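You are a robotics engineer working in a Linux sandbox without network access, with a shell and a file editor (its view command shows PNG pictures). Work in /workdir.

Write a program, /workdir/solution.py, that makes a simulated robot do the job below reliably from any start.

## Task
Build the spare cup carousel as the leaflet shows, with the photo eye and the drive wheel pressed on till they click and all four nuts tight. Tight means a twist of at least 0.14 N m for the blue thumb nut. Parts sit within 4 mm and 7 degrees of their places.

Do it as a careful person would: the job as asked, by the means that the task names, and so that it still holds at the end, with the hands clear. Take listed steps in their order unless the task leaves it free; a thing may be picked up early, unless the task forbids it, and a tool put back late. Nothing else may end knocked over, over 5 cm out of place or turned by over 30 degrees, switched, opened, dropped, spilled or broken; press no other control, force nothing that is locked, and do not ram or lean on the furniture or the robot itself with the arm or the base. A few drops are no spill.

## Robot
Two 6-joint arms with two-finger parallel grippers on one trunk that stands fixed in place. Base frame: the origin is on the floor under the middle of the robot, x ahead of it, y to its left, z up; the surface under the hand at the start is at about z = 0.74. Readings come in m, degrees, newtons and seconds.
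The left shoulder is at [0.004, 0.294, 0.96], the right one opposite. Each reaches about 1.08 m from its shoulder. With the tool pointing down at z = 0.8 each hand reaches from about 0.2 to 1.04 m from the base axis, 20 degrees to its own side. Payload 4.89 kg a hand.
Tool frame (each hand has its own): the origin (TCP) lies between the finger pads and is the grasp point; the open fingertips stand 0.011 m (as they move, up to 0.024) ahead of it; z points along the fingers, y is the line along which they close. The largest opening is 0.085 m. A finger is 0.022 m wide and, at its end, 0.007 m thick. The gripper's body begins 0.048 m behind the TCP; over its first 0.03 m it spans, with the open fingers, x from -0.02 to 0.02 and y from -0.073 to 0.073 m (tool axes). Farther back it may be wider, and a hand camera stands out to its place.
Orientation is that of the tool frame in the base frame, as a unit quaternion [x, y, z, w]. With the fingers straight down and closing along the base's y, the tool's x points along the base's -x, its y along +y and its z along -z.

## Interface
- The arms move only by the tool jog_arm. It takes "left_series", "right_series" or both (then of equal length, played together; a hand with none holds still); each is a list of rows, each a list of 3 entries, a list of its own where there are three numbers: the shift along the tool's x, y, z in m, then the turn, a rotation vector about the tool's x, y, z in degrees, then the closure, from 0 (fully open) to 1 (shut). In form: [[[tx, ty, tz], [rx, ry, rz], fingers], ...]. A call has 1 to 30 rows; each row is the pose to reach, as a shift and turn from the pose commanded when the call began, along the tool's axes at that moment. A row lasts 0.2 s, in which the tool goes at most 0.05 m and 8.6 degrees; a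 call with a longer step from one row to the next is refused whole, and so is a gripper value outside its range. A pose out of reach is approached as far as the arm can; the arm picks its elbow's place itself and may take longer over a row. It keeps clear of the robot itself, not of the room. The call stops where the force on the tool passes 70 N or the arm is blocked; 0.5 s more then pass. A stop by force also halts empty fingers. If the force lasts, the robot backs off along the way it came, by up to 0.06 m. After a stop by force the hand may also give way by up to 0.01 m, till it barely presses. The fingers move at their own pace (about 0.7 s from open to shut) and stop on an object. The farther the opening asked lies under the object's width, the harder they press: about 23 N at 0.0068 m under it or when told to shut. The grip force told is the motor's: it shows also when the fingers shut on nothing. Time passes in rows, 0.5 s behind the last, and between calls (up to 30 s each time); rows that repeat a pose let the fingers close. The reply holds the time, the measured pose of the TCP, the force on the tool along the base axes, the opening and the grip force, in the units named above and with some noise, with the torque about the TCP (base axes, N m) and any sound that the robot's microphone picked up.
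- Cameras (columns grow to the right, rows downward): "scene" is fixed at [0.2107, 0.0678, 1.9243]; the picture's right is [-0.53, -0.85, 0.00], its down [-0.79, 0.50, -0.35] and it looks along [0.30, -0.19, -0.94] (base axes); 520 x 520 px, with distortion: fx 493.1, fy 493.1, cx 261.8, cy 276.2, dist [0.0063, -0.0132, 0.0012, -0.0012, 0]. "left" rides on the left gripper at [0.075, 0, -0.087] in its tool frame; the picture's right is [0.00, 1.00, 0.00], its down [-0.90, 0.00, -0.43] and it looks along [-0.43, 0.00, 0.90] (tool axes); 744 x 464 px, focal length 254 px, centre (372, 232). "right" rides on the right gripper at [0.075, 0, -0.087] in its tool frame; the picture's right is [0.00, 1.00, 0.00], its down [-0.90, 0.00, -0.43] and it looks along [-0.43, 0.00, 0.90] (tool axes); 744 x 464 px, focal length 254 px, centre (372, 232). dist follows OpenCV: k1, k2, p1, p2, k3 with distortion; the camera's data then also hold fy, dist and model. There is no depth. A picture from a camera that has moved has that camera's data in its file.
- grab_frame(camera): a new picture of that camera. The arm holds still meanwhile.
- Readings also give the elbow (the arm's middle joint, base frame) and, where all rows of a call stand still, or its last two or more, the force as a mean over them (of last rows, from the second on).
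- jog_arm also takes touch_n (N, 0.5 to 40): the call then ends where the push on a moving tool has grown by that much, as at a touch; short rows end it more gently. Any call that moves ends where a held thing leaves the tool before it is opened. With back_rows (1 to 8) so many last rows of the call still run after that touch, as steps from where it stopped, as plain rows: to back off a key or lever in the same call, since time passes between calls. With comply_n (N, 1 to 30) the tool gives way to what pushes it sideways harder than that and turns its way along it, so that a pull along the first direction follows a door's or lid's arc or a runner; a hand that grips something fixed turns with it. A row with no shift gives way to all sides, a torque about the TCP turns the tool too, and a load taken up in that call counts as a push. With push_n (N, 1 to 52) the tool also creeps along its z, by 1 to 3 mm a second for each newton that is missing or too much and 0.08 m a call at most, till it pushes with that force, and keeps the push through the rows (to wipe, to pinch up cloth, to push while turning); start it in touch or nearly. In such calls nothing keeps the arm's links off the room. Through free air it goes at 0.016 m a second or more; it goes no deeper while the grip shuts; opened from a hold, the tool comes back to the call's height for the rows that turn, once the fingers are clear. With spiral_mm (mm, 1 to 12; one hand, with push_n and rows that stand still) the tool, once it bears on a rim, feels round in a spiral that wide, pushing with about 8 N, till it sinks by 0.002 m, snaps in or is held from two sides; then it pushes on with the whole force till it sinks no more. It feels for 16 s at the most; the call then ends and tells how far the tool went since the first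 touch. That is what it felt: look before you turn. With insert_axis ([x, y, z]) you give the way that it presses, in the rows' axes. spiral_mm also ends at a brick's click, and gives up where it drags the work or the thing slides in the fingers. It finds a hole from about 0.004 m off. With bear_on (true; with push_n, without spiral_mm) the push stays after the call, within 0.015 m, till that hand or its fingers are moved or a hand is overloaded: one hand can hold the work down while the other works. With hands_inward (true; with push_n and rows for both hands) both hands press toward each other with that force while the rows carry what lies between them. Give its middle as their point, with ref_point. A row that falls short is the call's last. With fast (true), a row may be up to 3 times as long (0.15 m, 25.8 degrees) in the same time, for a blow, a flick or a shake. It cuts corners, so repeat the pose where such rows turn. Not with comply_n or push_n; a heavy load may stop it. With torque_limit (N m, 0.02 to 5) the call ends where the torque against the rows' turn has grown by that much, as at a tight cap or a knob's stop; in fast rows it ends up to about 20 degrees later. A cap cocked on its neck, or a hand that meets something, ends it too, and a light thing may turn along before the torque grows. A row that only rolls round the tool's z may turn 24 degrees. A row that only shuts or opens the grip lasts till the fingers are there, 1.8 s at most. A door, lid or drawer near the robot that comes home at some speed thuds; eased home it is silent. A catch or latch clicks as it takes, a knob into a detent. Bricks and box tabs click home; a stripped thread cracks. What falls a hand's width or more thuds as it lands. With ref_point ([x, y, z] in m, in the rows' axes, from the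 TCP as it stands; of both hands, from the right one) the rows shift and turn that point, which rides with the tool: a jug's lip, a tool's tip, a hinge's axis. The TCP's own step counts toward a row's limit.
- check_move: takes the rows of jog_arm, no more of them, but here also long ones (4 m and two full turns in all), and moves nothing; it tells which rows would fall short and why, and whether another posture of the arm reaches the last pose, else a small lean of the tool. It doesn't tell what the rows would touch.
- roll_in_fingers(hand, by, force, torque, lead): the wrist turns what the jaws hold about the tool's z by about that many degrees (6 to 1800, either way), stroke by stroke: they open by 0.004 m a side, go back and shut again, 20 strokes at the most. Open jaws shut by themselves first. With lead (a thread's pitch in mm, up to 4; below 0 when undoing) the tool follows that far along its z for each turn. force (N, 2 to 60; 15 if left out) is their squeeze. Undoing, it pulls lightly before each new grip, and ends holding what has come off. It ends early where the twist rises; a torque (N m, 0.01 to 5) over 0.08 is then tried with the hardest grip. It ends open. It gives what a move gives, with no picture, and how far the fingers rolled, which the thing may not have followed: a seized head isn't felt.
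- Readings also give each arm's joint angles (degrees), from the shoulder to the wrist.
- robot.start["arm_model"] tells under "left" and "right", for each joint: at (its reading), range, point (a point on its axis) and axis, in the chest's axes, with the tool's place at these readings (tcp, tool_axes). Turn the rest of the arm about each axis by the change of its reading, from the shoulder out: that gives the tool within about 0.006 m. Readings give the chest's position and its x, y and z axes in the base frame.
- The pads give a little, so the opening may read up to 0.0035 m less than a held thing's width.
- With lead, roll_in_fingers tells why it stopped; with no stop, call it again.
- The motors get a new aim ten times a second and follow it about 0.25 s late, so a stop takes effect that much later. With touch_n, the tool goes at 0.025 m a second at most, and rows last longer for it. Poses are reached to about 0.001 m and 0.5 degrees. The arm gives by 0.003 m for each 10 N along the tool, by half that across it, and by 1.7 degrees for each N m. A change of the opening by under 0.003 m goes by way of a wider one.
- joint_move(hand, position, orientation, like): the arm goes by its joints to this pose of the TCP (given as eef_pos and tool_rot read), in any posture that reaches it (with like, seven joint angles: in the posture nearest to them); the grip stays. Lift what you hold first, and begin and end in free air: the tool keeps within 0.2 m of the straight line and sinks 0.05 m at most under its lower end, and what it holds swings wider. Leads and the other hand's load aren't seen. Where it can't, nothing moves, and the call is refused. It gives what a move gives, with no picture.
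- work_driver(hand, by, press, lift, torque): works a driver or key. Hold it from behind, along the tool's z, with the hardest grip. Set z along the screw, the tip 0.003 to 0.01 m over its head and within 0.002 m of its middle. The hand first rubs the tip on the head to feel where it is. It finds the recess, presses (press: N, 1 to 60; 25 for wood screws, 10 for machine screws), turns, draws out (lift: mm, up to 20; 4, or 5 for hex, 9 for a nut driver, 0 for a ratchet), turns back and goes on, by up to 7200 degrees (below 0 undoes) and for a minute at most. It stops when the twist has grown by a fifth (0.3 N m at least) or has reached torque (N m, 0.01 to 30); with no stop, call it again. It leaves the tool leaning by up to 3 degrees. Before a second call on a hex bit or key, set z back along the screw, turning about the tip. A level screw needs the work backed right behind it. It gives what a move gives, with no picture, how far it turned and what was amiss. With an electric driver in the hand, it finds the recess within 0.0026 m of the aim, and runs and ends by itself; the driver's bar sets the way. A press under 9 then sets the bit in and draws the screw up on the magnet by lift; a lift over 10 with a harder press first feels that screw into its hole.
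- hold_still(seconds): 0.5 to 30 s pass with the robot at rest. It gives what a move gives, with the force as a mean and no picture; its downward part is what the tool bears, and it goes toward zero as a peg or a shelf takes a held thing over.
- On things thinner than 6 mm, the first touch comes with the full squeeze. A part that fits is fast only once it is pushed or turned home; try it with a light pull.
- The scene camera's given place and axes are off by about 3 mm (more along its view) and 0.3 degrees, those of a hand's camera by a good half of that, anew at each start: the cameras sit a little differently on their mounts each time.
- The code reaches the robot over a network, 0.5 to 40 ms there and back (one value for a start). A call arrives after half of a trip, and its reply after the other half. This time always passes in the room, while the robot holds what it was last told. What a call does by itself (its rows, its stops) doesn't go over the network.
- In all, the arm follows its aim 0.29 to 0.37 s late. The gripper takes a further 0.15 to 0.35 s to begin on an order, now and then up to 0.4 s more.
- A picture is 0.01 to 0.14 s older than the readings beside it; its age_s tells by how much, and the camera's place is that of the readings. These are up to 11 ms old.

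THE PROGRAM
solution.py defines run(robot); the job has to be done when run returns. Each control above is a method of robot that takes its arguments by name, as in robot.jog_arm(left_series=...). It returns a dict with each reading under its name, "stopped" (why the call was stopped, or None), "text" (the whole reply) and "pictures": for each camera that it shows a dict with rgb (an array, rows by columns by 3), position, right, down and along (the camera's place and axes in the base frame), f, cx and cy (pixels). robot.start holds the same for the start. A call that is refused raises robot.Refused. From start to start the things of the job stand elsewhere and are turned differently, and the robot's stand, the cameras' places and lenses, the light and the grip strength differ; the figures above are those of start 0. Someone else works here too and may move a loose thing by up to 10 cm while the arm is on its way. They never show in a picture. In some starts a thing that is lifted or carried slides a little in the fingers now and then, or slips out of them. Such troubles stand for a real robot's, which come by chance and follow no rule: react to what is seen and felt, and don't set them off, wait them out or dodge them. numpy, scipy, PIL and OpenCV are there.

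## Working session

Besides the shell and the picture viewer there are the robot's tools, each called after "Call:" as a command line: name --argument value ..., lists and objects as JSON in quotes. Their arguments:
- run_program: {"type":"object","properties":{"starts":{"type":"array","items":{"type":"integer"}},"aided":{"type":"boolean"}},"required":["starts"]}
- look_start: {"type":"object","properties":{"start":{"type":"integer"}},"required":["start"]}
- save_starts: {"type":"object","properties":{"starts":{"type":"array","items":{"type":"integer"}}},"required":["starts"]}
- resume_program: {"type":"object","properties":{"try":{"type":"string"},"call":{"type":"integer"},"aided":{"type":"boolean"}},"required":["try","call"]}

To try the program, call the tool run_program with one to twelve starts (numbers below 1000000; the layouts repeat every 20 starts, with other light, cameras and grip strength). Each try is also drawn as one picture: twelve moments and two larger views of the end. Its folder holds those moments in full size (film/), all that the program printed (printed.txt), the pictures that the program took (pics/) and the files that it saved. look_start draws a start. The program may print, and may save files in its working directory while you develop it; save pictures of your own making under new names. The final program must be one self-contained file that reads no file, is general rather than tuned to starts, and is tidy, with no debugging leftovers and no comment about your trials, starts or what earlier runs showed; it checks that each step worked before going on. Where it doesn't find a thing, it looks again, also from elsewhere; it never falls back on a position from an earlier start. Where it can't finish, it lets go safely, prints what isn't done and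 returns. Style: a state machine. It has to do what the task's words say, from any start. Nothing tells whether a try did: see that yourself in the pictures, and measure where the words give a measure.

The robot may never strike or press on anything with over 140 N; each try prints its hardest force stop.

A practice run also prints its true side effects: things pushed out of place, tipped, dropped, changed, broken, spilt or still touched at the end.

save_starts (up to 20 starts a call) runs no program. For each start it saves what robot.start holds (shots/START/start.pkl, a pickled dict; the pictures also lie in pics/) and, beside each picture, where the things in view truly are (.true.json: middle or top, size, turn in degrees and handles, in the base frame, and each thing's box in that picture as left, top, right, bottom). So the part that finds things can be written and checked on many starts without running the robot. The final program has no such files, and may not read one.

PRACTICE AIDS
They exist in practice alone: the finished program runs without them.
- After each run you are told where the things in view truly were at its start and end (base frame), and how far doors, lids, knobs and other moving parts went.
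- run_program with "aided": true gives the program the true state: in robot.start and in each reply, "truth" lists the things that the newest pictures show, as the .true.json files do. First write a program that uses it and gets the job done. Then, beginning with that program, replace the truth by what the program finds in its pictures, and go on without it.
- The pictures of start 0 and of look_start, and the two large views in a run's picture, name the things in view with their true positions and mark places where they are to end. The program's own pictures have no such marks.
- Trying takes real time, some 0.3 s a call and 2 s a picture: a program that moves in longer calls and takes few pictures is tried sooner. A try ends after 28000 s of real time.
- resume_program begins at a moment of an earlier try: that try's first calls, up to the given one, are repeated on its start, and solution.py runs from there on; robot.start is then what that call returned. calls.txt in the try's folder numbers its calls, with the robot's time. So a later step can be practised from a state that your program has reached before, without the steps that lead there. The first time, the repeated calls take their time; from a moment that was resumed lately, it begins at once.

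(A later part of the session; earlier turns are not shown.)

```bash
cd /workdir; ls; wc -l src/*; tail -n 60 runs/024_start131/log.txt; ls runs/024_start131
```

```text
__pycache__
pics
runs
shots
solution.py
src
src_v1
start0
tools
view
   167 src/a_head.py
   260 src/b_view.py
    50 src/c_base.py
   304 src/d_parts.py
   322 src/e_find.py
   183 src/f_bench.py
   288 src/g_arm.py
    53 src/h_plan.py
   556 src/j_job.py
     5 src/z_run.py
  2188 total
  #520 967s jog_ l n20  p[804.1  33.9 931. ] F[ 0.1  0.  -0.3] T[ 0.01 -0.01 -0.01] w84.8 g0 
  #521 PIC left
missing ['photo eye'] []
-- choose photo eye 16 wall 19468
-- search photo eye 16
  #522 968s jog_ l n2  p[804.1  34.  931.1] F[-0.6  0.1  0.1] T[-0.02  0.    0.  ] w84.8 g0 
  #523 971s jog_ l n11  p[623.5  35.8 930.7] F[-0.2  0.2  0. ] T[0.02 0.   0.01] w84.8 g0 
  #524 PIC left
missing ['photo eye'] []
-- choose photo eye 16 wall 19473
-- search photo eye 16
  #525 973s jog_ l n2  p[623.6  35.9 930.7] F[ 0.4 -0.1  0.4] T[ 0.    0.   -0.01] w84.8 g0 
  #526 976s jog_ l n10  p[444.   35.5 929.3] F[-0.1 -0.1 -0.6] T[ 0.01  0.   -0.04] w84.8 g0 
  #527 PIC left
missing ['photo eye'] []
-- choose photo eye 16 wall 19479
-- search photo eye 16
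  #528 981s jog_ l n21  p[ 399.   519.4 1050.6] F[-0.2  0.5  0.4] T[ 0.    0.   -0.01] w84.8 g0 
  #529 982s jog_ r n2  p[ 404.3 -522.9 1052.5] F[-0.6 -1.2  0.2] T[-0.01  0.   -0.02] w85.2 g0 
  #530 987s jog_ r n23  p[ 804.1 -145.6  931.2] F[-0.1 -0.1 -0.2] T[0.01 0.02 0.01] w85.2 g0 
  #531 PIC right
missing ['photo eye'] []
-- choose photo eye 16 wall 19491
-- search photo eye 16
  #532 988s jog_ r n2  p[ 804.  -145.8  931.2] F[-0.4 -0.3  0.7] T[ 0.01 -0.01 -0.01] w85.2 g0 
  #533 991s jog_ r n11  p[ 623.7 -144.   928.4] F[ 0.4 -0.8 -0.1] T[ 0.01 -0.01 -0.04] w85.2 g0 
  #534 PIC right
missing ['photo eye'] []
-- choose photo eye 16 wall 19496
-- search photo eye 16
  #535 993s jog_ r n2  p[ 623.8 -144.   928.3] F[-0.5  0.6  0.1] T[ 0.   -0.02  0.02] w85.2 g0 
  #536 996s jog_ r n11  p[ 443.6 -146.1  930.6] F[0.4 1.1 0.2] T[ 0.01  0.   -0.01] w85.2 g0 
  #537 PIC right
missing ['photo eye'] []
-- choose photo eye 16 wall 19502
-- search photo eye 16
  #538 997s jog_ r n2  p[ 443.6 -146.1  930.8] F[-0.4 -0.8 -0.9] T[ 0.02 -0.01  0.  ] w85.2 g0 
  #539 1001s jog_ r n18  p[ 803.4 -325.5  930.5] F[ 1.   0.5 -0.1] T[ 0.02  0.02 -0.05] w85.2 g0 
  #540 PIC right
missing ['photo eye'] []
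-- choose photo eye 16 wall 19510
-- search photo eye 16
  #541 1003s jog_ r n2  p[ 803.3 -325.3  930.7] F[ 0.4 -0.1 -0.4] T[ 0.01 -0.02  0.01] w85.2 g0 
  #542 1005s jog_ r n10  p[ 625.3 -325.1  929.9] F[ 0.3 -0.2  0.4] T[-0.02 -0.02  0.  ] w85.2 g0 
  #543 PIC right
missing ['photo eye'] []
-- choose photo eye 16 wall 19516
-- search photo eye 16
  #544 1007s jog_ r n2  p[ 625.3 -325.1  929.8] F[ 0.5 -0.4 -0.2] T[0.03 0.   0.  ] w85.2 g0 
  #545 1010s jog_ r n11  p[ 443.3 -325.   928.3] F[ 0.3  0.  -0.6] T[-0.02  0.    0.  ] w85.2 g0 
  #546 PIC right
missing ['photo eye'] []
-- choose photo eye 16 wall 19522
FAIL no photo eye is to be seen
-- recover photo eye 16
  #547 1012s jog_ r n5  p[ 442.8 -326.   969.6] F[ 1.2 -0.4 -0.8] T[ 0.   -0.03 -0.01] w85.2 g0 
-- choose photo eye 16 wall 19525
-- give_up photo eye 16
  #548 1013s jog_ r n2  p[ 442.9 -326.   969.5] F[-0.3 -0.3 -0.7] T[0.02 0.04 0.  ] w85.2 g0 
  #549 1016s jog_ r n9  p[ 441.  -324.8 1049.3] F[-0.9  0.1  0.5] T[ 0.02 -0.01  0.02] w85.2 g0 
calls.txt
film
film.png
log.txt
pics
printed.txt
solution.py
state_027_choose.bin
state_036_recover.bin
state_037_choose.bin
state_041_choose.bin
state_048_choose.bin
state_060_choose.bin
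state_067_choose.bin
state_077_recover.bin
state_078_choose.bin
state_081_choose.bin
state_089_choose.bin
state_102_choose.bin
state_105_choose.bin
state_112_choose.bin
state_125_choose.bin
state_134_recover.bin
state_135_choose.bin
state_138_choose.bin
state_145_choose.bin
state_155_choose.bin
state_162_choose.bin
state_176_choose.bin
state_181_recover.bin
state_183_choose.bin
state_186_choose.bin
state_189_choose.bin
state_193_choose.bin
state_196_choose.bin
state_200_choose.bin
state_204_choose.bin
state_208_choose.bin
state_212_choose.bin
state_215_choose.bin
state_219_choose.bin
state_223_choose.bin
state_226_choose.bin
state_230_choose.bin
state_233_choose.bin
state_237_choose.bin
state_241_choose.bin
state_244_choose.bin
state_247_choose.bin
state_250_choose.bin
state_250_recover.bin
state_251_choose.bin
state_254_choose.bin
state_257_choose.bin
state_260_choose.bin
state_263_choose.bin
state_266_choose.bin
state_269_choose.bin
state_272_choose.bin
state_275_choose.bin
state_278_choose.bin
state_281_choose.bin
state_284_choose.bin
state_287_choose.bin
state_290_choose.bin
state_294_choose.bin
state_297_choose.bin
state_300_choose.bin
state_303_choose.bin
state_306_choose.bin
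state_309_choose.bin
state_309_recover.bin
state_310_choose.bin
state_313_choose.bin
state_316_choose.bin
state_319_choose.bin
state_322_choose.bin
state_325_choose.bin
state_328_choose.bin
state_331_choose.bin
state_334_choose.bin
state_337_choose.bin
state_340_choose.bin
state_344_choose.bin
state_347_choose.bin
state_350_choose.bin
state_353_choose.bin
state_356_choose.bin
state_359_choose.bin
state_362_choose.bin
state_365_choose.bin
state_368_choose.bin
state_368_recover.bin
state_369_choose.bin
state_373_choose.bin
state_376_choose.bin
state_379_choose.bin
state_382_choose.bin
state_385_choose.bin
state_388_choose.bin
state_391_choose.bin
state_394_choose.bin
state_397_choose.bin
state_400_choose.bin
state_403_choose.bin
state_406_choose.bin
state_409_choose.bin
state_413_choose.bin
state_416_choose.bin
state_419_choose.bin
state_422_choose.bin
state_425_choose.bin
state_428_choose.bin
state_428_recover.bin
state_429_choose.bin
state_432_choose.bin
state_435_choose.bin
state_438_choose.bin
state_441_choose.bin
state_444_choose.bin
state_447_choose.bin
state_450_choose.bin
state_453_choose.bin
state_456_choose.bin
state_459_choose.bin
state_463_choose.bin
state_466_choose.bin
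state_469_choose.bin
state_472_choose.bin
state_475_choose.bin
state_478_choose.bin
state_481_choose.bin
state_484_choose.bin
state_487_choose.bin
state_487_recover.bin
state_488_choose.bin
state_491_choose.bin
state_494_choose.bin
state_497_choose.bin
state_500_choose.bin
state_503_choose.bin
state_506_choose.bin
state_509_choose.bin
state_512_choose.bin
state_515_choose.bin
state_518_choose.bin
state_521_choose.bin
state_524_choose.bin
state_527_choose.bin
state_531_choose.bin
state_534_choose.bin
state_537_choose.bin
state_540_choose.bin
state_543_choose.bin
state_546_choose.bin
state_546_recover.bin
state_547_choose.bin
v002.pkl
v004.pkl
v008.pkl
v010.pkl
v012.pkl
v014.pkl
v018.pkl
v021.pkl
v023.pkl
v025.pkl
v027.pkl
v030.pkl
v041.pkl
v044.pkl
v046.pkl
v048.pkl
v051.pkl
v063.pkl
v065.pkl
v067.pkl
v070.pkl
v081.pkl
v085.pkl
v087.pkl
v089.pkl
v092.pkl
v097.pkl
v102.pkl
v105.pkl
v108.pkl
v110.pkl
v112.pkl
v115.pkl
v120.pkl
v125.pkl
v128.pkl
v138.pkl
v141.pkl
v143.pkl
v145.pkl
v148.pkl
v158.pkl
v160.pkl
v162.pkl
v165.pkl
v170.pkl
v176.pkl
v179.pkl
v181.pkl
v186.pkl
v189.pkl
v193.pkl
v196.pkl
v200.pkl
v204.pkl
v208.pkl
v212.pkl
v215.pkl
v219.pkl
v223.pkl
v226.pkl
v230.pkl
v233.pkl
v237.pkl
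v241.pkl
v244.pkl
v247.pkl
v250.pkl
v254.pkl
v257.pkl
v260.pkl
v263.pkl
v266.pkl
v269.pkl
v272.pkl
v275.pkl
v278.pkl
v281.pkl
v284.pkl
v287.pkl
v290.pkl
v294.pkl
v297.pkl
v300.pkl
v303.pkl
v306.pkl
v309.pkl
v313.pkl
v316.pkl
v319.pkl
v322.pkl
v325.pkl
v328.pkl
v331.pkl
v334.pkl
v337.pkl
v340.pkl
v344.pkl
v347.pkl
v350.pkl
v353.pkl
v356.pkl
v359.pkl
v362.pkl
v365.pkl
v368.pkl
v373.pkl
v376.pkl
v379.pkl
v382.pkl
v385.pkl
v388.pkl
v391.pkl
v394.pkl
v397.pkl
v400.pkl
v403.pkl
v406.pkl
v409.pkl
v413.pkl
v416.pkl
v419.pkl
v422.pkl
v425.pkl
v428.pkl
v432.pkl
v435.pkl
v438.pkl
v441.pkl
v444.pkl
v447.pkl
v450.pkl
v453.pkl
v456.pkl
v459.pkl
v463.pkl
v466.pkl
v469.pkl
v472.pkl
v475.pkl
v478.pkl
v481.pkl
v484.pkl
v487.pkl
v491.pkl
v494.pkl
v497.pkl
v500.pkl
v503.pkl
v506.pkl
v509.pkl
v512.pkl
v515.pkl
v518.pkl
v521.pkl
v524.pkl
v527.pkl
v531.pkl
v534.pkl
v537.pkl
v540.pkl
v543.pkl
v546.pkl
```

```bash
cd /workdir; cat src/j_job.py
```

```text
# ---------------------------------------------------------------- the job

@dataclass(eq=False)
class Place:
    """Where a part goes, in the frame of the base or of the deck.

    entry is how far above that it first meets its mate, and push the force that takes it home.
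    The fingers can follow it down to short above its seat.
    """
    kind: Kind
    pose: Pose
    entry: float = 0.0
    push: float = 0.0
    on_deck: bool = False
    short: float = 0.0

    @property
    def standoff(self):
        """How far above its seat the part is brought, and looked at."""
        return self.entry + (0.024 if self.kind is NUT else 0.008 if self.entry else 0.016)


MOTOR_SEAT = Pose.flat([*FRAME_AT, SEAT_Z], -90.0)
PLACES = (
    [Place(ROLLER, Pose.flat(socket + UP * SEAT_Z), SOCKET_Z - SEAT_Z, 10) for socket in SOCKETS]
    + [Place(BEARING, Pose.flat(UP * SHOULDER_Z), PIN_Z - SHOULDER_Z, 12),
       Place(EYE, Pose.flat(UP * SPINDLE_Z), PIN_Z - SPINDLE_Z, 12),
       Place(MOTOR, MOTOR_SEAT, FRAME_Z - SEAT_Z, 12),
       Place(WHEEL, Pose.flat(MOTOR_SEAT @ [SHAFT_AT, 0, WHEEL_FOOT_H]), SHAFT_H - WHEEL_FOOT_H, 12),
       Place(DECK, Pose.flat(UP * DECK_FOOT_Z), SPINDLE_Z + EYE.height - DECK_FOOT_Z, 12),
       Place(RING, Pose.flat(UP * DECK_H), STUD_H - DECK_H, 6, True, BOSS_H - DECK_H - RING.gap)]
    + [Place(NUT, Pose.flat(stud + UP * (DECK_H + RING_H)), STUD_H - DECK_H - RING_H, 4, True) for stud in STUDS]
    + [Place(PANE, Pose.flat(SLOT_R * heading(angle) + UP * DECK_H, angle), RAIL_H - DECK_H, 6, True)
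       for angle in (60.0, 0.0, -60.0)])

THREAD_PITCH = 1.0          # mm
NUT_TORQUE = 0.22           # N m; tight is 0.14
FINGER_LAG = 1.7            # degrees by which the deck stays behind the fingers that drag it

# Where a part is lowered onto the deck, one try after the other, as offsets in the axes of its measured seat.
PECKS = np.vstack([np.zeros((2, 3)), 0.0009 * heading([0, 180, -90, 90]), 0.002 * heading([-45, 135, 45, -135])])

# Where the hands look for the base from, and then over the bench, as offsets from the spindle.
STEPS_BACK = ((0.45, 0.20, 1.15), (0.65, 0.25, 1.15), (0.55, 0.45, 1.10))
SURVEY = {"right": ((0.0, -0.40), (0.17, -0.42)), "left": ((0.0, 0.33),)}
SEARCH = box_corners((-0.10, 0.08, 0.26), (-0.50, -0.32, -0.14, 0.14, 0.32, 0.50), (0.0,))

# What one place may take before the job is given up.
MOST_MISHAPS = 6
MOST_STEPS = 300


class Job:
    """The state machine.  Each state is a method that does one thing and gives the next state."""

    def __init__(self, robot):
        self.link = Link(robot)
        self.arms = [Arm(self.link, name) for name in HANDS]
        self.views = [arm.view_of(robot.start) for arm in self.arms]
        self.bench = None
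        self.todo = list(PLACES)
        self.thing = None
        self.move = None
        self.goal = None
        self.lookouts = []
        self.tries = 0
        self.turns = 0
        self.mishaps = 0
        self.steps = 0

    def run(self, state):
        while state:
            self.steps += 1
            try:
                state = state() if self.steps < MOST_STEPS else self.give_up()
            except Failure as failure:
                print(f"Mishap: {failure}")
                self.mishaps += 1
                state = self.recover if self.mishaps <= 2 * MOST_MISHAPS and self.bench else self.give_up

    # ------------------------------------------------------------ helpers

    @property
    def place(self):
        return self.todo[0]

    def seat(self, place):
        """The pose in which a part ends at the place, as the working arm measures it."""
        return (self.bench.deck.pose if place.on_deck else self.arm.base) @ place.pose

    def target(self):
        """The seat of the part in the hand, turned as it was planned."""
        return min(self.goal.kind.turns(self.seat(self.goal)), key=lambda pose: angle_between(pose, self.move.target))

    def tool_over_seat(self, height):
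        return (self.target() @ self.arm.load.pose.inverse()).raised(height)

    def above_seat(self):
        return self.arm.held.pose.p[2] - self.target().p[2]

    def use(self, arm):
        """Gives the bench to one arm; the other one gets out of its way."""
        for other in self.arms:
            if other is not arm and np.linalg.norm(other.tool.p - other.park.p) > 0.02:
                other.travel(other.park, self.bench)
        self.arm = arm

    def use_nearest(self, point):
        self.use(min(self.arms, key=lambda arm: apart(arm.linkage.root, point) - 0.12 * (arm is self.arm)))
        return self.arm

    def look(self, large=()):
        """Takes a picture with the working hand; gives it and the loose parts seen in it."""
        arm, view = self.arm, self.arm.take_picture()
        view.balance(bench_gains(view, self.bench.base, arm.gains))
        arm.gains = view.gains
        return view, self.bench.note(view, arm.held, large)

    def look_down_at(self, point, large, yaw=0.0):
        arm = self.arm
        arm.set_opening(FULL_OPENING)
        arm.travel(arm.vantage(tool_pose(point, bearing_of(point - arm.linkage.root) + yaw, -10.0), self.bench), self.bench)
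        return self.look(large)[0]

    def sees(self, thing):
        """Takes a picture; tells whether it shows the thing, whose place on the map is then renewed."""
        thing.blur = 1.0
        view, seen = self.look()
        if thing.kind.colour:
            return thing in seen
        sighting = refit(view, thing)
        if sighting:
            thing.adopt(sighting)
        return bool(sighting) or thing in self.bench.note(view, large=(thing.kind,))

    def track_deck(self, view):
        """Measures the fitted deck in a picture, leaving out what the panes and the held part cover."""
        covers = [thing for thing in self.bench.fitted if thing.kind is PANE] + [self.arm.held]
        free = view.free
        view.free = free & ~view.hull_mask(*(view.project(thing.corners(0.001)) for thing in covers if thing))
        sighting = fit_deck(view, self.bench.deck.pose, 15.0, self.bench.count_fitted(NUT))
        view.free = free
        if sighting:
            self.bench.turn_deck(sighting.pose)
        return sighting is not None

    def deck_play(self):
        """How far the deck may be off its proper turn before it is turned back."""
        return 0.3 * self.turns + (0.9 if not self.todo else 2.0 if self.place.kind is PANE else 8.0)

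    def search_round(self, point):
        """Lines up the spots to look from, beginning over the point."""
        spots = sorted(self.bench.base @ SEARCH, key=lambda spot: apart(spot, point))
        self.lookouts = [at_height(spot, 0.93) for spot in [point] + spots]

    def plan(self, thing, goal):
        arms = sorted(self.arms, key=lambda arm: arm is not self.arm)
        if (thing.lean or thing.askew) and goal.entry:
            return None
        target = self.seat(goal).raised(1.3 * goal.short)
        return plan_move(self.bench, arms, thing, target, TILTS[:1] if goal.on_deck and goal.kind is NUT else TILTS)

    def stopovers(self, thing):
        """Places to set a thing down at, each with the place that it is to go on to."""
        kind, local = thing.kind, self.arm.base.inverse()
        pairs = [(stop, self.place) for stop in self.todo[:0:-1] if kind is PANE]
        spots = [spot for spot in self.bench.free_spots(thing)
                 if any(arm.linkage.solve(tool_pose(spot))[0] > 0.03 for arm in self.arms)]
        for lean in (thing.lean,) if thing.askew else {0: (0.0,), 90: (0.0, 90.0), 180: (90.0,)}[thing.lean]:
            for spot in spots[:10] + spots[10:100:6]:
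                onward = Place(kind, local @ Pose(spot)) if lean else self.place
                pairs += [(Place(kind, local @ kind.resting(spot, yaw, lean)), onward)
                          for yaw in np.arange(0.0, 360.0 if lean else kind.period or 1.0, 90.0)]
        return pairs

    # ------------------------------------------------------------ getting to know the bench

    def locate(self):
        """Finds the base and the leaflet."""
        base, score = spot_base(self.views)
        if score < 0.7:
            return self.step_back
        base, _ = fit_flat(self.views, base_outline, base, True, least=15)
        for arm, view in zip(cycle(self.arms), self.views):
            arm.gains = bench_gains(view, base, bench_gains(view, base, None))
            view.balance(arm.gains)
        leaflet, score = spot_leaflet(self.views, base)
        if score < 0.3:
            return self.step_back
        self.bench = Bench(base, leaflet)
        return self.survey

    def step_back(self):
        """Takes pictures from elsewhere, high over the bench."""
        taken = len(self.views) // len(self.arms) - 1
        if taken == len(STEPS_BACK):
            raise Failure("the base or the leaflet is not to be seen")
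        for arm in self.arms:
            arm.move(tool_pose(np.array(STEPS_BACK[taken]) * [1, np.sign(arm.park.p[1]), 1]))
            self.views.append(arm.take_picture())
        return self.locate

    def survey(self):
        """Each hand looks over its side of the bench, and then at the base to true its camera."""
        bench, views = self.bench, list(self.views)
        for arm in self.arms[::-1]:
            self.use(arm)
            views += [self.look_down_at(bench.base @ [*offset, 1.0], LARGE_KINDS) for offset in SURVEY[arm.name]]
            views += self.calibrate()
        bench.base = self.arm.base
        bench.leaflet = spot_leaflet(views, bench.base)[0] or bench.leaflet
        bench.loose = [thing for thing in bench.loose if thing.kind in LARGE_KINDS]
        for view in views:
            bench.note(view)
        self.search_round(bench.base @ [0.22, -0.45, 0.0])
        return self.choose

    def calibrate(self):
        """Measures the base and the mount of the working hand's camera; gives the pictures."""
        arm, base, views = self.arm, self.bench.base, []
        outward = Pose.flat(base.p, bearing_of(base.p - arm.linkage.root))
        for yaw, offset in ((-100.0, (-0.03, 0.045, 0.90)), (0.0, (0.02, 0.0, 0.95)), (100.0, (-0.03, -0.045, 0.90))):
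            arm.travel(arm.within_reach(outward @ tool_pose(offset, yaw)), self.bench)
            views.append(arm.take_picture())
        mount, measured, share = fit_mount(views, base)
        if share < 0.7:
            raise Failure(f"the {arm.name} camera doesn't show the base clearly")
        arm.mount, arm.base = mount, measured
        for view in views:
            view.balance(bench_gains(view, base, arm.gains))
        return views

    def search(self):
        """Looks over the bench from the next spot."""
        spot = self.lookouts.pop(0)
        self.use_nearest(spot)
        large = [kind for kind in self.bench.missing() if kind in LARGE_KINDS]
        self.look_down_at(spot + UP * 0.07 * (PANE in large), large, (0.0, 90.0, -90.0)[self.mishaps // 2 % 3])
        return self.choose

    # ------------------------------------------------------------ fetching a part

    def choose(self):
        """Picks the next part and the way to take it."""
        bench, self.thing, self.tries = self.bench, None, 0
        if self.mishaps > MOST_MISHAPS:
            return self.give_up
        if bench.deck and abs(wrap(bench.deck.pose.yaw - bench.base.yaw)) > self.deck_play():
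            return self.turn_deck
        if not self.todo:
            return self.finish
        if bench.missing() and self.lookouts:
            return self.search
        bench.note_rack()
        things, seat = bench.all_of(self.place.kind), self.seat(self.place)
        if not things:
            raise Failure(f"no {self.place.kind.name} is to be seen")
        self.thing = next((thing for thing in things if thing.doubtful), None)
        if self.thing:
            return self.inspect
        self.lookouts = []
        things.sort(key=lambda thing: apart(thing.pose.p, seat.p))
        things = [thing for thing in things if thing.lean or thing.askew] or things
        options = [(move, thing) for thing in things for move in [self.plan(thing, self.place)] if move]
        if options:
            self.move, self.thing = min(options, key=lambda one: one[0].cost + 8 * apart(one[1].pose.p, seat.p))
            self.goal = self.place
            return self.approach
        for thing in things:
            for stop, onward in self.stopovers(thing):
                move = self.plan(thing, stop)
                if move and self.plan(Thing(stop.kind, self.seat(stop)), onward):
                    self.move, self.thing, self.goal = move, thing, stop
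                    return self.approach
        if self.place.kind in LARGE_KINDS:
            raise Failure(f"no hand can get at the {self.place.kind.name}")
        self.thing = things[0]
        return self.draw_out

    def draw_out(self):
        """Draws a small part that the fingers have no room for into the open."""
        thing, bench = self.thing, self.bench
        arm, obstacles = self.use_nearest(thing.middle), bench.obstacles(without=thing)
        obstacles = obstacles[obstacles[:, 2] > thing.foot[2] + 0.003]
        steps = np.linspace(0, 0.024, 17)[:, None]

        def room(way):
            return sum(bench.clearance(np.array([[*(thing.foot + step * way), 0, 0]]), obstacles) for step in steps[::8])

        way = max(heading(np.arange(0.0, 360.0, 20.0)), key=room)
        outward = bearing_of(thing.middle - arm.linkage.root)
        yaw = outward + wrap(bearing_of(way) - outward, 180.0)
        arm.stroke([tool_pose(thing.top + step * way, yaw) for step in steps], 4, bench)
        self.mishaps += 1
        return self.recover

    def inspect(self):
        """Looks at a part that may have tumbled from three sides, to tell how it lies."""
        thing, foot, views = self.thing, self.thing.foot, []
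        arm = self.use_nearest(foot)
        arm.set_opening(thing.kind.width + 0.018)
        for yaw in bearing_of(foot - arm.linkage.root) + np.array([-110.0, 0.0, 110.0]):
            arm.travel(arm.vantage(tool_pose(foot + UP * 0.068, yaw), self.bench), self.bench)
            views.append(self.look()[0])
            foot = thing.foot if apart(thing.foot, foot) < 0.03 else foot
        sighting = self.bench.judge(views, thing, foot)
        if not sighting:
            raise Failure(f"it doesn't show how the {thing.kind.name} lies")
        thing.adopt(sighting)
        return self.choose

    def approach(self):
        """Goes over the part and looks at it; plans anew if it isn't where it was thought to be."""
        thing, kind, arm = self.thing, self.thing.kind, self.move.arm
        self.use(arm)
        arm.set_opening(kind.opening(self.move.grip))
        hover = (self.move.source @ self.move.grip).raised(kind.hover)
        if tool_tilt(hover) > 30:
            hover = arm.vantage(tool_pose(thing.middle + UP * 0.07, tool_yaw(hover)), self.bench)
        arm.travel(hover, self.bench)
        expected, outward = thing.middle, bearing_of(thing.middle - arm.linkage.root)
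        if not self.sees(thing):
            if thing not in self.bench.loose:
                return self.choose
            yaw = outward + np.clip(wrap(bearing_of(self.bench.base.p - expected) - outward), -140, 140)
            arm.travel(arm.vantage(tool_pose(thing.top + UP * 0.07, yaw), self.bench), self.bench)
            if not self.sees(thing):
                raise Failure(f"the {kind.name} is no longer where it was")
        if thing.doubtful:
            return self.inspect
        planned, self.move = self.move, self.plan(thing, self.goal)
        if not self.move:
            return self.choose
        turned = angle_between(planned.source @ planned.grip, self.move.source @ self.move.grip)
        self.tries += 1
        steady = self.move.arm is arm and apart(thing.middle, expected) < 0.012 and (turned < 35 or self.tries > 1)
        return self.grasp if steady else self.approach

    def grasp(self):
        arm, thing, kind = self.arm, self.thing, self.thing.kind
        goal = self.move.source @ self.move.grip
        over = goal.raised(kind.height - kind.gap + 0.005 if thing.lean == 0 else kind.hover)
        if angle_between(arm.tool, goal) > 10:
            arm.travel(goal.raised(kind.hover), self.bench)
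        arm.move(over, 0.01)
        arm.settle(over, 0.002)
        if arm.move(goal, 0.005, touch_n=5) and arm.tool.p[2] > goal.p[2] + 0.002:
            raise Failure(f"the fingers met something at the {kind.name}")
        arm.settle(goal, 0.0015)
        load = Thing(kind, arm.tool.inverse() @ self.move.source)
        load.pose.p[1] = self.move.grip.inverse().p[1]
        arm.set_opening(0.0)
        if not arm.grips(load):
            raise Failure(f"the fingers didn't close on the {kind.name}")
        self.bench.loose.remove(thing)
        arm.load, self.tries = load, 0
        return self.catch if kind is NUT and apart(thing.pose.p, self.seat(self.place).p) < 0.003 else self.carry

    # ------------------------------------------------------------ putting it in

    def carry(self):
        self.arm.travel(self.tool_over_seat(self.goal.standoff), self.bench)
        return self.aim if self.goal.entry else self.set_down

    def set_down(self):
        self.arm.move(self.tool_over_seat(-0.004), 0.003, touch_n=3)
        return self.release

    def aim(self):
        """Measures the held part, and the deck if it goes there, in one picture."""
        arm = self.arm
        view, _ = self.look()
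        pose, share = fit_held(view, arm.load)
        if share > 0.35:
            arm.load.pose = pose
        if self.goal.on_deck and not self.track_deck(view) and self.tries:
            raise Failure("the deck doesn't show")
        return self.lower

    def lower(self):
        """Lowers the part toward its seat till it touches."""
        arm, goal = self.arm, self.goal
        shift = self.target().R @ PECKS[self.tries * goal.on_deck]
        arm.settle(self.tool_over_seat(goal.entry + 0.003).shifted(shift), 0.0008)
        self.link.clicked = False
        arm.move(self.tool_over_seat(goal.short - 0.003).shifted(shift), 0.001 if goal.kind is NUT else 0.003, touch_n=4)
        return self.catch if goal.kind is NUT else self.insert

    def try_again(self):
        """Lifts the part off the rim that it stopped on."""
        goal = self.goal
        self.tries += 1
        if self.tries >= (len(PECKS) if goal.on_deck else 3):
            raise Failure(f"the {goal.kind.name} doesn't go in")
        self.arm.move(self.tool_over_seat(goal.standoff), 0.005)
        return self.aim

    def insert(self):
        """Pushes the part home.  The deck turns freely, so feeling round on it is left for the later tries."""
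        arm, goal = self.arm, self.goal
        if self.above_seat() > goal.short + 0.002:
            arm.push_down(goal.push, 3 * (self.tries > 2) if goal.on_deck else 3 + 2 * self.tries)
        if self.above_seat() > (goal.short + goal.entry) / 2:
            return self.try_again
        if goal.kind in (EYE, WHEEL) and not self.link.clicked:
            arm.push_down(goal.push)
        return self.release

    def catch(self):
        """Starts the nut on its thread, and pulls lightly to feel whether it has caught."""
        arm = self.arm
        nut, swing = arm.held.pose, min(120.0, arm.linkage.solve(arm.tool)[1] + ROLL_LIMIT - 5)
        arm.play([Pose(nut.p, turn("z", -angle) @ nut.R) @ arm.load.pose.inverse()
                  for angle in np.linspace(0, swing, 18)], push_n=self.goal.push)
        started = arm.tool
        arm.move(started.raised(0.0035), 0.0005, touch_n=self.goal.push + 3)
        if arm.tool.p[2] - started.p[2] > 0.0012:
            return self.try_again
        arm.move(Pose(arm.tool.p + UP * 0.0003 * arm.force[2], arm.tool.R))
        return self.screw

    def screw(self):
        """Runs the nut down and tightens it."""
        arm, rolled, turns = self.arm, 0.0, self.above_seat() * 1000 / THREAD_PITCH
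        arm.load = None
        while rolled < 360 * (turns + 4):
            reply = self.link.call("roll_in_fingers", hand=arm.name, by=720, force=15, torque=NUT_TORQUE, lead=THREAD_PITCH)
            rolled += reply["fingers rolled"]
            if reply["stopped"]:
                break
        arm.closure = 1 - arm.opening / FULL_OPENING
        if "twist" not in (reply["stopped"] or "") or rolled < 360 * (turns - 3):
            raise Failure("the nut didn't come tight on its stud")
        return self.release

    def release(self):
        arm, kind = self.arm, self.goal.kind
        arm.load, self.tries = None, 0
        self.thing = Thing(kind, self.target(), 1.0, doubtful=kind in self.bench.upset and kind in SMALL_KINDS)
        (self.bench.fitted if self.goal is self.place else self.bench.loose).append(self.thing)
        arm.set_opening(kind.opening(self.move.grip))
        arm.move(arm.tool.raised(kind.hover), 0.01)
        return self.check if self.goal is self.place else self.choose

    def check(self):
        """Looks whether the part sits in its place."""
        thing, kind = self.thing, self.thing.kind
        view, _ = self.look()
        if self.bench.deck:
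            self.track_deck(view)
        expected = self.arm.base @ self.place.pose if kind is DECK else thing.pose
        pose, share = fit_flat([view], kind.outline, thing.pose, kind.period > 0, least=5)
        sits = share > 0.35 and apart(pose.p, expected.p) < 0.003 and (kind is DECK or angle_between(pose, expected) < 5)
        unfelt = not self.tries and (kind is MOTOR or (kind in (EYE, WHEEL) and not self.link.clicked))
        if kind is NUT or (sits and not unfelt and not thing.askew):
            self.todo.pop(0)
            self.turns = self.mishaps = self.steps = 0
            return self.choose
        if self.tries < 2:
            return self.press
        self.bench.fitted.remove(thing)
        raise Failure(f"the {kind.name} doesn't sit in its place")

    def press(self):
        """Presses on the part with the shut fingertips, and feels whether it stands proud."""
        arm, kind, start = self.arm, self.thing.kind, self.arm.tool
        self.tries += 1
        tool = tool_pose(self.thing.top + UP * tip_reach(0.0), tool_yaw(start) + (0.0 if kind.period else 30.0))
        arm.travel(tool.raised(self.place.entry + 0.005), self.bench)
        arm.set_opening(0.0)
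        if arm.move(tool.raised(-0.003), 0.003, touch_n=4):
            arm.push_down(25 if kind in (EYE, WHEEL) else 8)
        self.thing.askew = arm.tool.p[2] > tool.p[2] + 0.0025
        arm.move(tool.raised(self.place.entry + 0.005), 0.01)
        arm.set_opening(kind.opening(self.move.grip))
        arm.travel(start, self.bench)
        return self.check

    def turn_deck(self):
        """Drags the deck back to its proper turn with the shut fingertips."""
        arm, deck = self.arm, self.bench.deck.pose
        swing = wrap(self.bench.base.yaw - deck.yaw)
        self.turns += 1
        yaws = deck.yaw + np.linspace(0, swing + np.sign(swing) * FINGER_LAG, int(abs(swing)) + 5)
        arm.stroke([Pose.flat(deck.p, yaw) @ tool_pose([-0.09, 0.0, DECK_H]) for yaw in yaws], 6, self.bench)
        arm.set_opening(FULL_OPENING)
        self.bench.turn_deck(Pose.flat(deck.p, deck.yaw + swing))
        if not self.track_deck(self.look()[0]):
            raise Failure("the deck doesn't show")
        return self.choose

    # ------------------------------------------------------------ mishaps and the end

    def recover(self):
        """Puts back a part that is still held; else frees the hand and looks round."""
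        arm = self.arm
        if not all(one.base for one in self.arms):
            return self.survey
        if self.thing:
            self.bench.upset.add(self.thing.kind)
        if arm.load and arm.grips(arm.load):
            return self.put_back
        arm.load = None
        if self.thing and self.move and arm.opening > 0.002:
            arm.set_opening(max(arm.opening, self.thing.kind.opening(self.move.grip)))
        arm.move(arm.within_reach(arm.tool.raised(0.04)), 0.01)
        if self.thing in self.bench.loose:
            self.bench.loose.remove(self.thing)
        self.search_round(arm.tool.p)
        at_stud = self.goal in self.todo and self.goal.kind is NUT and apart(arm.tool.p, self.target().p) < 0.01
        return self.look_at_stud if at_stud else self.choose

    def look_at_stud(self):
        """Takes hold of the nut again if it has stayed on its stud."""
        self.arm.set_opening(NUT.opening(self.move.grip))
        view, _ = self.look()
        self.track_deck(view)
        guess = likeliest([view], nut_outline, [self.target().raised(height) for height in np.arange(0, 0.008, 0.0005)])
        pose, share = fit_flat([view], nut_outline, guess, reaches=(2, 1.5), least=5)
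        if share < 0.55 or apart(pose.p, guess.p) > 0.002:
            return self.choose
        self.thing, self.move = Thing(NUT, guess), self.move._replace(source=guess)
        self.bench.loose = [thing for thing in self.bench.loose if apart(thing.middle, guess.p) > 0.018] + [self.thing]
        return self.grasp

    def put_back(self):
        """Sets the held part down on the bench, where it came from if it can, to be gripped anew."""
        arm, held, source = self.arm, self.arm.held, self.move.source
        poses = [source] if source.p[2] < BENCH_Z + 0.002 or source.lean > 45 else []
        poses += [held.kind.resting(spot, held.pose.yaw) for spot in self.bench.free_spots(held)[:40]]
        for pose in poses:
            if grip_cost(self.bench, self.bench.obstacles(), arm, held.kind, pose, arm.load.pose.inverse()) < np.inf:
                self.goal = Place(held.kind, arm.base.inverse() @ pose)
                self.move = self.move._replace(target=pose)
                return self.carry
        raise Failure(f"there is no room to set the {held.kind.name} down")

    def finish(self):
        for arm in self.arms:
            arm.travel(arm.park, self.bench)
        print("The carousel is built.")

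    def give_up(self):
        """Sets down what is held, takes the hand away and tells what is left to do."""
        arm = self.arm
        with suppress(Failure):
            if arm.load:
                arm.move(arm.tool.raised(BENCH_Z - arm.held.pose.p[2]), 0.004, touch_n=3)
        arm.load = None
        with suppress(Failure):
            arm.set_opening(min(arm.opening + 0.015, FULL_OPENING))
            arm.move(arm.within_reach(arm.tool.raised(0.08)), 0.01)
        print("Not done:", ", ".join(place.kind.name for place in self.todo) or "the deck's last turn")
```

```bash
cd /workdir; sed -n '/#162 /,/#197 /p' runs/024_start131/log.txt | cut -c1-200; cat /tmp/e5.py
```

```text
  #162 PIC left
lies [536.6 -41.5 747. ] 0.0  0 1.0 True
-- choose bearing 15 wall 18602
plan left tilt 0 cost 0.63 from [536.6 -41.5 740. ] lean 0 FINAL
-- approach bearing 15
  #163 350s jog_ l n2  p[536.9 -41.7 808.6] F[-0.6  0.4  0.8] T[-0.03  0.02  0.01] w65.6 g0 
  #164 354s jog_ l n20  p[536.3 -40.6 795.9] F[ 0.5  0.2 -0.8] T[-0.01 -0.03 -0.01] w65.6 g0 
  #165 PIC left
-- grasp bearing 15
  #166 356s jog_ l n2  p[536.2 -41.9 780.4] F[ 0.2 -1.  -0.1] T[ 0.01  0.   -0.01] w65.6 g0 
  #167 357s jog_ l n4 {'touch_n': 5} p[537.1 -42.  763.5] F[-0.5  0.6  0.2] T[0.   0.02 0.02] w65.6 g0 
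  #168 359s jog_ l n2  p[536.9 -41.9 763.5] F[0.2 0.4 0.4] T[ 0.   -0.01  0.03] w46.6 g35 
-- carry bearing 15
  #169 366s jog_ l n22  p[545.8 174.8 832.7] F[ 0.4  0.  -2. ] T[ 0.05 -0.04  0.01] w46.6 g34 
-- aim bearing 15
  #170 PIC left
held [-0.1  0.  -0. ] [-0. -0. -0.] 0.6 free [ 0.4  0.1 -0.6] [-0.3  0.4  0. ] 0.63
  #171 367s jog_ l n2  p[545.7 173.8 829.4] F[ 0.8  0.6 -0.9] T[0.01 0.03 0.  ] w46.6 g34 
  #172 369s jog_ l n11 {'touch_n': 4} p[546.2 173.3 815.7] F[-0.2  0.8 -1. ] T[0.   0.03 0.03] w46.6 g35 stopped in row 7 (left hand): TOUCH
touch [ 0.4 -0.6 14.7] [-0.1  0.  -0. ]
-- insert bearing 15
  #173 378s jog_ l n3 {'push_n': 12, 'spiral_mm': 3, 'insert_axis': [-0.0017213013037856617, 0.0022456977474971077, 0.999995996973712]} p[545.4 173.9 801.3] F[0.1 0.6 1.1] T[-0.05  0.01  0.04] w46.6 g
-- release bearing 15
above 0.3
  #174 379s jog_ l n2  p[545.4 173.8 801.3] F[-0.3  0.2  0.1] T[ 0.03  0.   -0.02] w65.3 g0 
  #175 381s jog_ l n4  p[546.6 173.9 832.5] F[ 0.   0.1 -0.4] T[0.01 0.01 0.01] w65.3 g0 
-- check bearing 15
  #176 PIC left
seen [-0.2 -0.1  0. ] 0.0 1.0
-- choose photo eye 16 wall 18657
plan left tilt 0 cost 1.11 from [395.1  71.5 740. ] lean 0 FINAL
-- approach photo eye 16
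  #177 382s jog_ l n2  p[546.8 173.9 832.7] F[-0.1  1.1 -0.1] T[0.03 0.02 0.01] w36.4 g0 
  #178 385s jog_ l n11  p[394.4  72.6 796.7] F[-0.3  0.5 -0.3] T[ 0.02  0.   -0.02] w36.4 g0 
  #179 PIC left
  #180 387s jog_ l n5  p[395.9  70.4 823.7] F[-0.1  0.3  1. ] T[-0.02 -0.02  0.01] w36.4 g0 
  #181 PIC left
FAIL the photo eye is no longer where it was
-- recover photo eye 16
  #182 388s jog_ l n2  p[395.9  70.5 823.7] F[ 0.1 -0.3  0.2] T[-0.02  0.02  0.  ] w36.4 g0 
  #183 390s jog_ l n5  p[395.9  71.  864.7] F[ 0.  -0.1 -0.3] T[ 0.02  0.   -0.01] w36.4 g0 
-- choose photo eye 16 wall 18670
-- search photo eye 16
  #184 392s jog_ l n2  p[395.8  71.  865.2] F[ 0.1 -0.3 -0.4] T[ 0.   -0.01  0.02] w84.8 g0 
  #185 396s jog_ l n16  p[394.4  70.8 930. ] F[-0.1 -0.5  0.7] T[-0.01  0.01  0.04] w84.8 g0 
  #186 PIC left
missing ['photo eye'] []
-- choose photo eye 16 wall 18678
-- search photo eye 16
  #187 397s jog_ l n2  p[394.4  70.8 930. ] F[ 0.   0.5 -0.2] T[ 0.01 -0.02 -0.02] w84.8 g0 
  #188 399s jog_ l n7  p[444.7  35.4 928.9] F[0.2 0.3 0.6] T[-0.02 -0.02 -0.01] w84.8 g0 
  #189 PIC left
missing ['photo eye'] []
-- choose photo eye 16 wall 18684
-- search photo eye 16
  #190 404s jog_ l n21  p[ 400.5  519.8 1048.1] F[ 0.1 -0.2  0.9] T[ 0.06 -0.03 -0.02] w84.8 g0 
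  #191 406s jog_ r n2  p[ 401.6 -520.3 1049.3] F[0.2 0.6 0.1] T[ 0.   -0.01 -0.01] w85.2 g0 
  #192 410s jog_ r n18  p[ 444.  -145.8  930.6] F[ 0.9  0.7 -1.3] T[ 0.02  0.   -0.02] w85.2 g0 
  #193 PIC right
missing ['photo eye'] []
-- choose photo eye 16 wall 18700
-- search photo eye 16
  #194 412s jog_ r n2  p[ 443.8 -145.9  930.3] F[ 0.1 -0.5 -0.6] T[0.   0.03 0.04] w85.2 g0 
  #195 415s jog_ r n13  p[623.5  35.1 930. ] F[-0.4  1.3  0.6] T[ 0.01 -0.01  0.02] w85.2 g0 
  #196 PIC right
missing ['photo eye'] []
-- choose photo eye 16 wall 18705
-- search photo eye 16
  #197 421s jog_ r n25  p[ 399.6 -520.3 1050.5] F[-0.5 -0.1 -0.6] T[-0.06  0.01  0.03] w85.2 g0 
def run(robot):
    job,state=begin(robot); rng=np.random.default_rng(abs(int(robot.start['left_ft_force'][0]*10+robot.start['right_ft_force'][2]*100+robot.start['left_eef_pos'][0]*1e5)))
    done={}; _carry=Job.carry
    job.todo=[PLACES[i] for i in (3,4,6,7,8,9)]; ROLLER.count=6
    def carry(self):
        k=self.goal.kind; arm=self.arm
        if done.get(k,0)>=(2 if k in (ROLLER,MOTOR) else 1) or self.goal is not self.place: return _carry(self)
        done[k]=done.get(k,0)+1
        way=arm.route(self.tool_over_seat(self.goal.standoff),self.bench)
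        near=[i for i,p in enumerate(way) if apart((p@arm.load.pose).p,self.bench.base.p)<0.172]; n=rng.choice(near[:max(3,len(near)*2//3)])+1
        arm.play(way[:n]); load=arm.load; log('DROP',k.name,mm(arm.held.pose.p),'r',mm(apart(arm.held.pose.p,self.bench.base.p)))
        arm.load=None; arm.set_opening(arm.opening+0.008); arm.load=load; arm.set_opening(0.0)
        log('REGRIPPED'); return _carry(self)
    Job.carry=carry
    drive(job,state,lambda j,s:s=='choose' and not j.todo)
```

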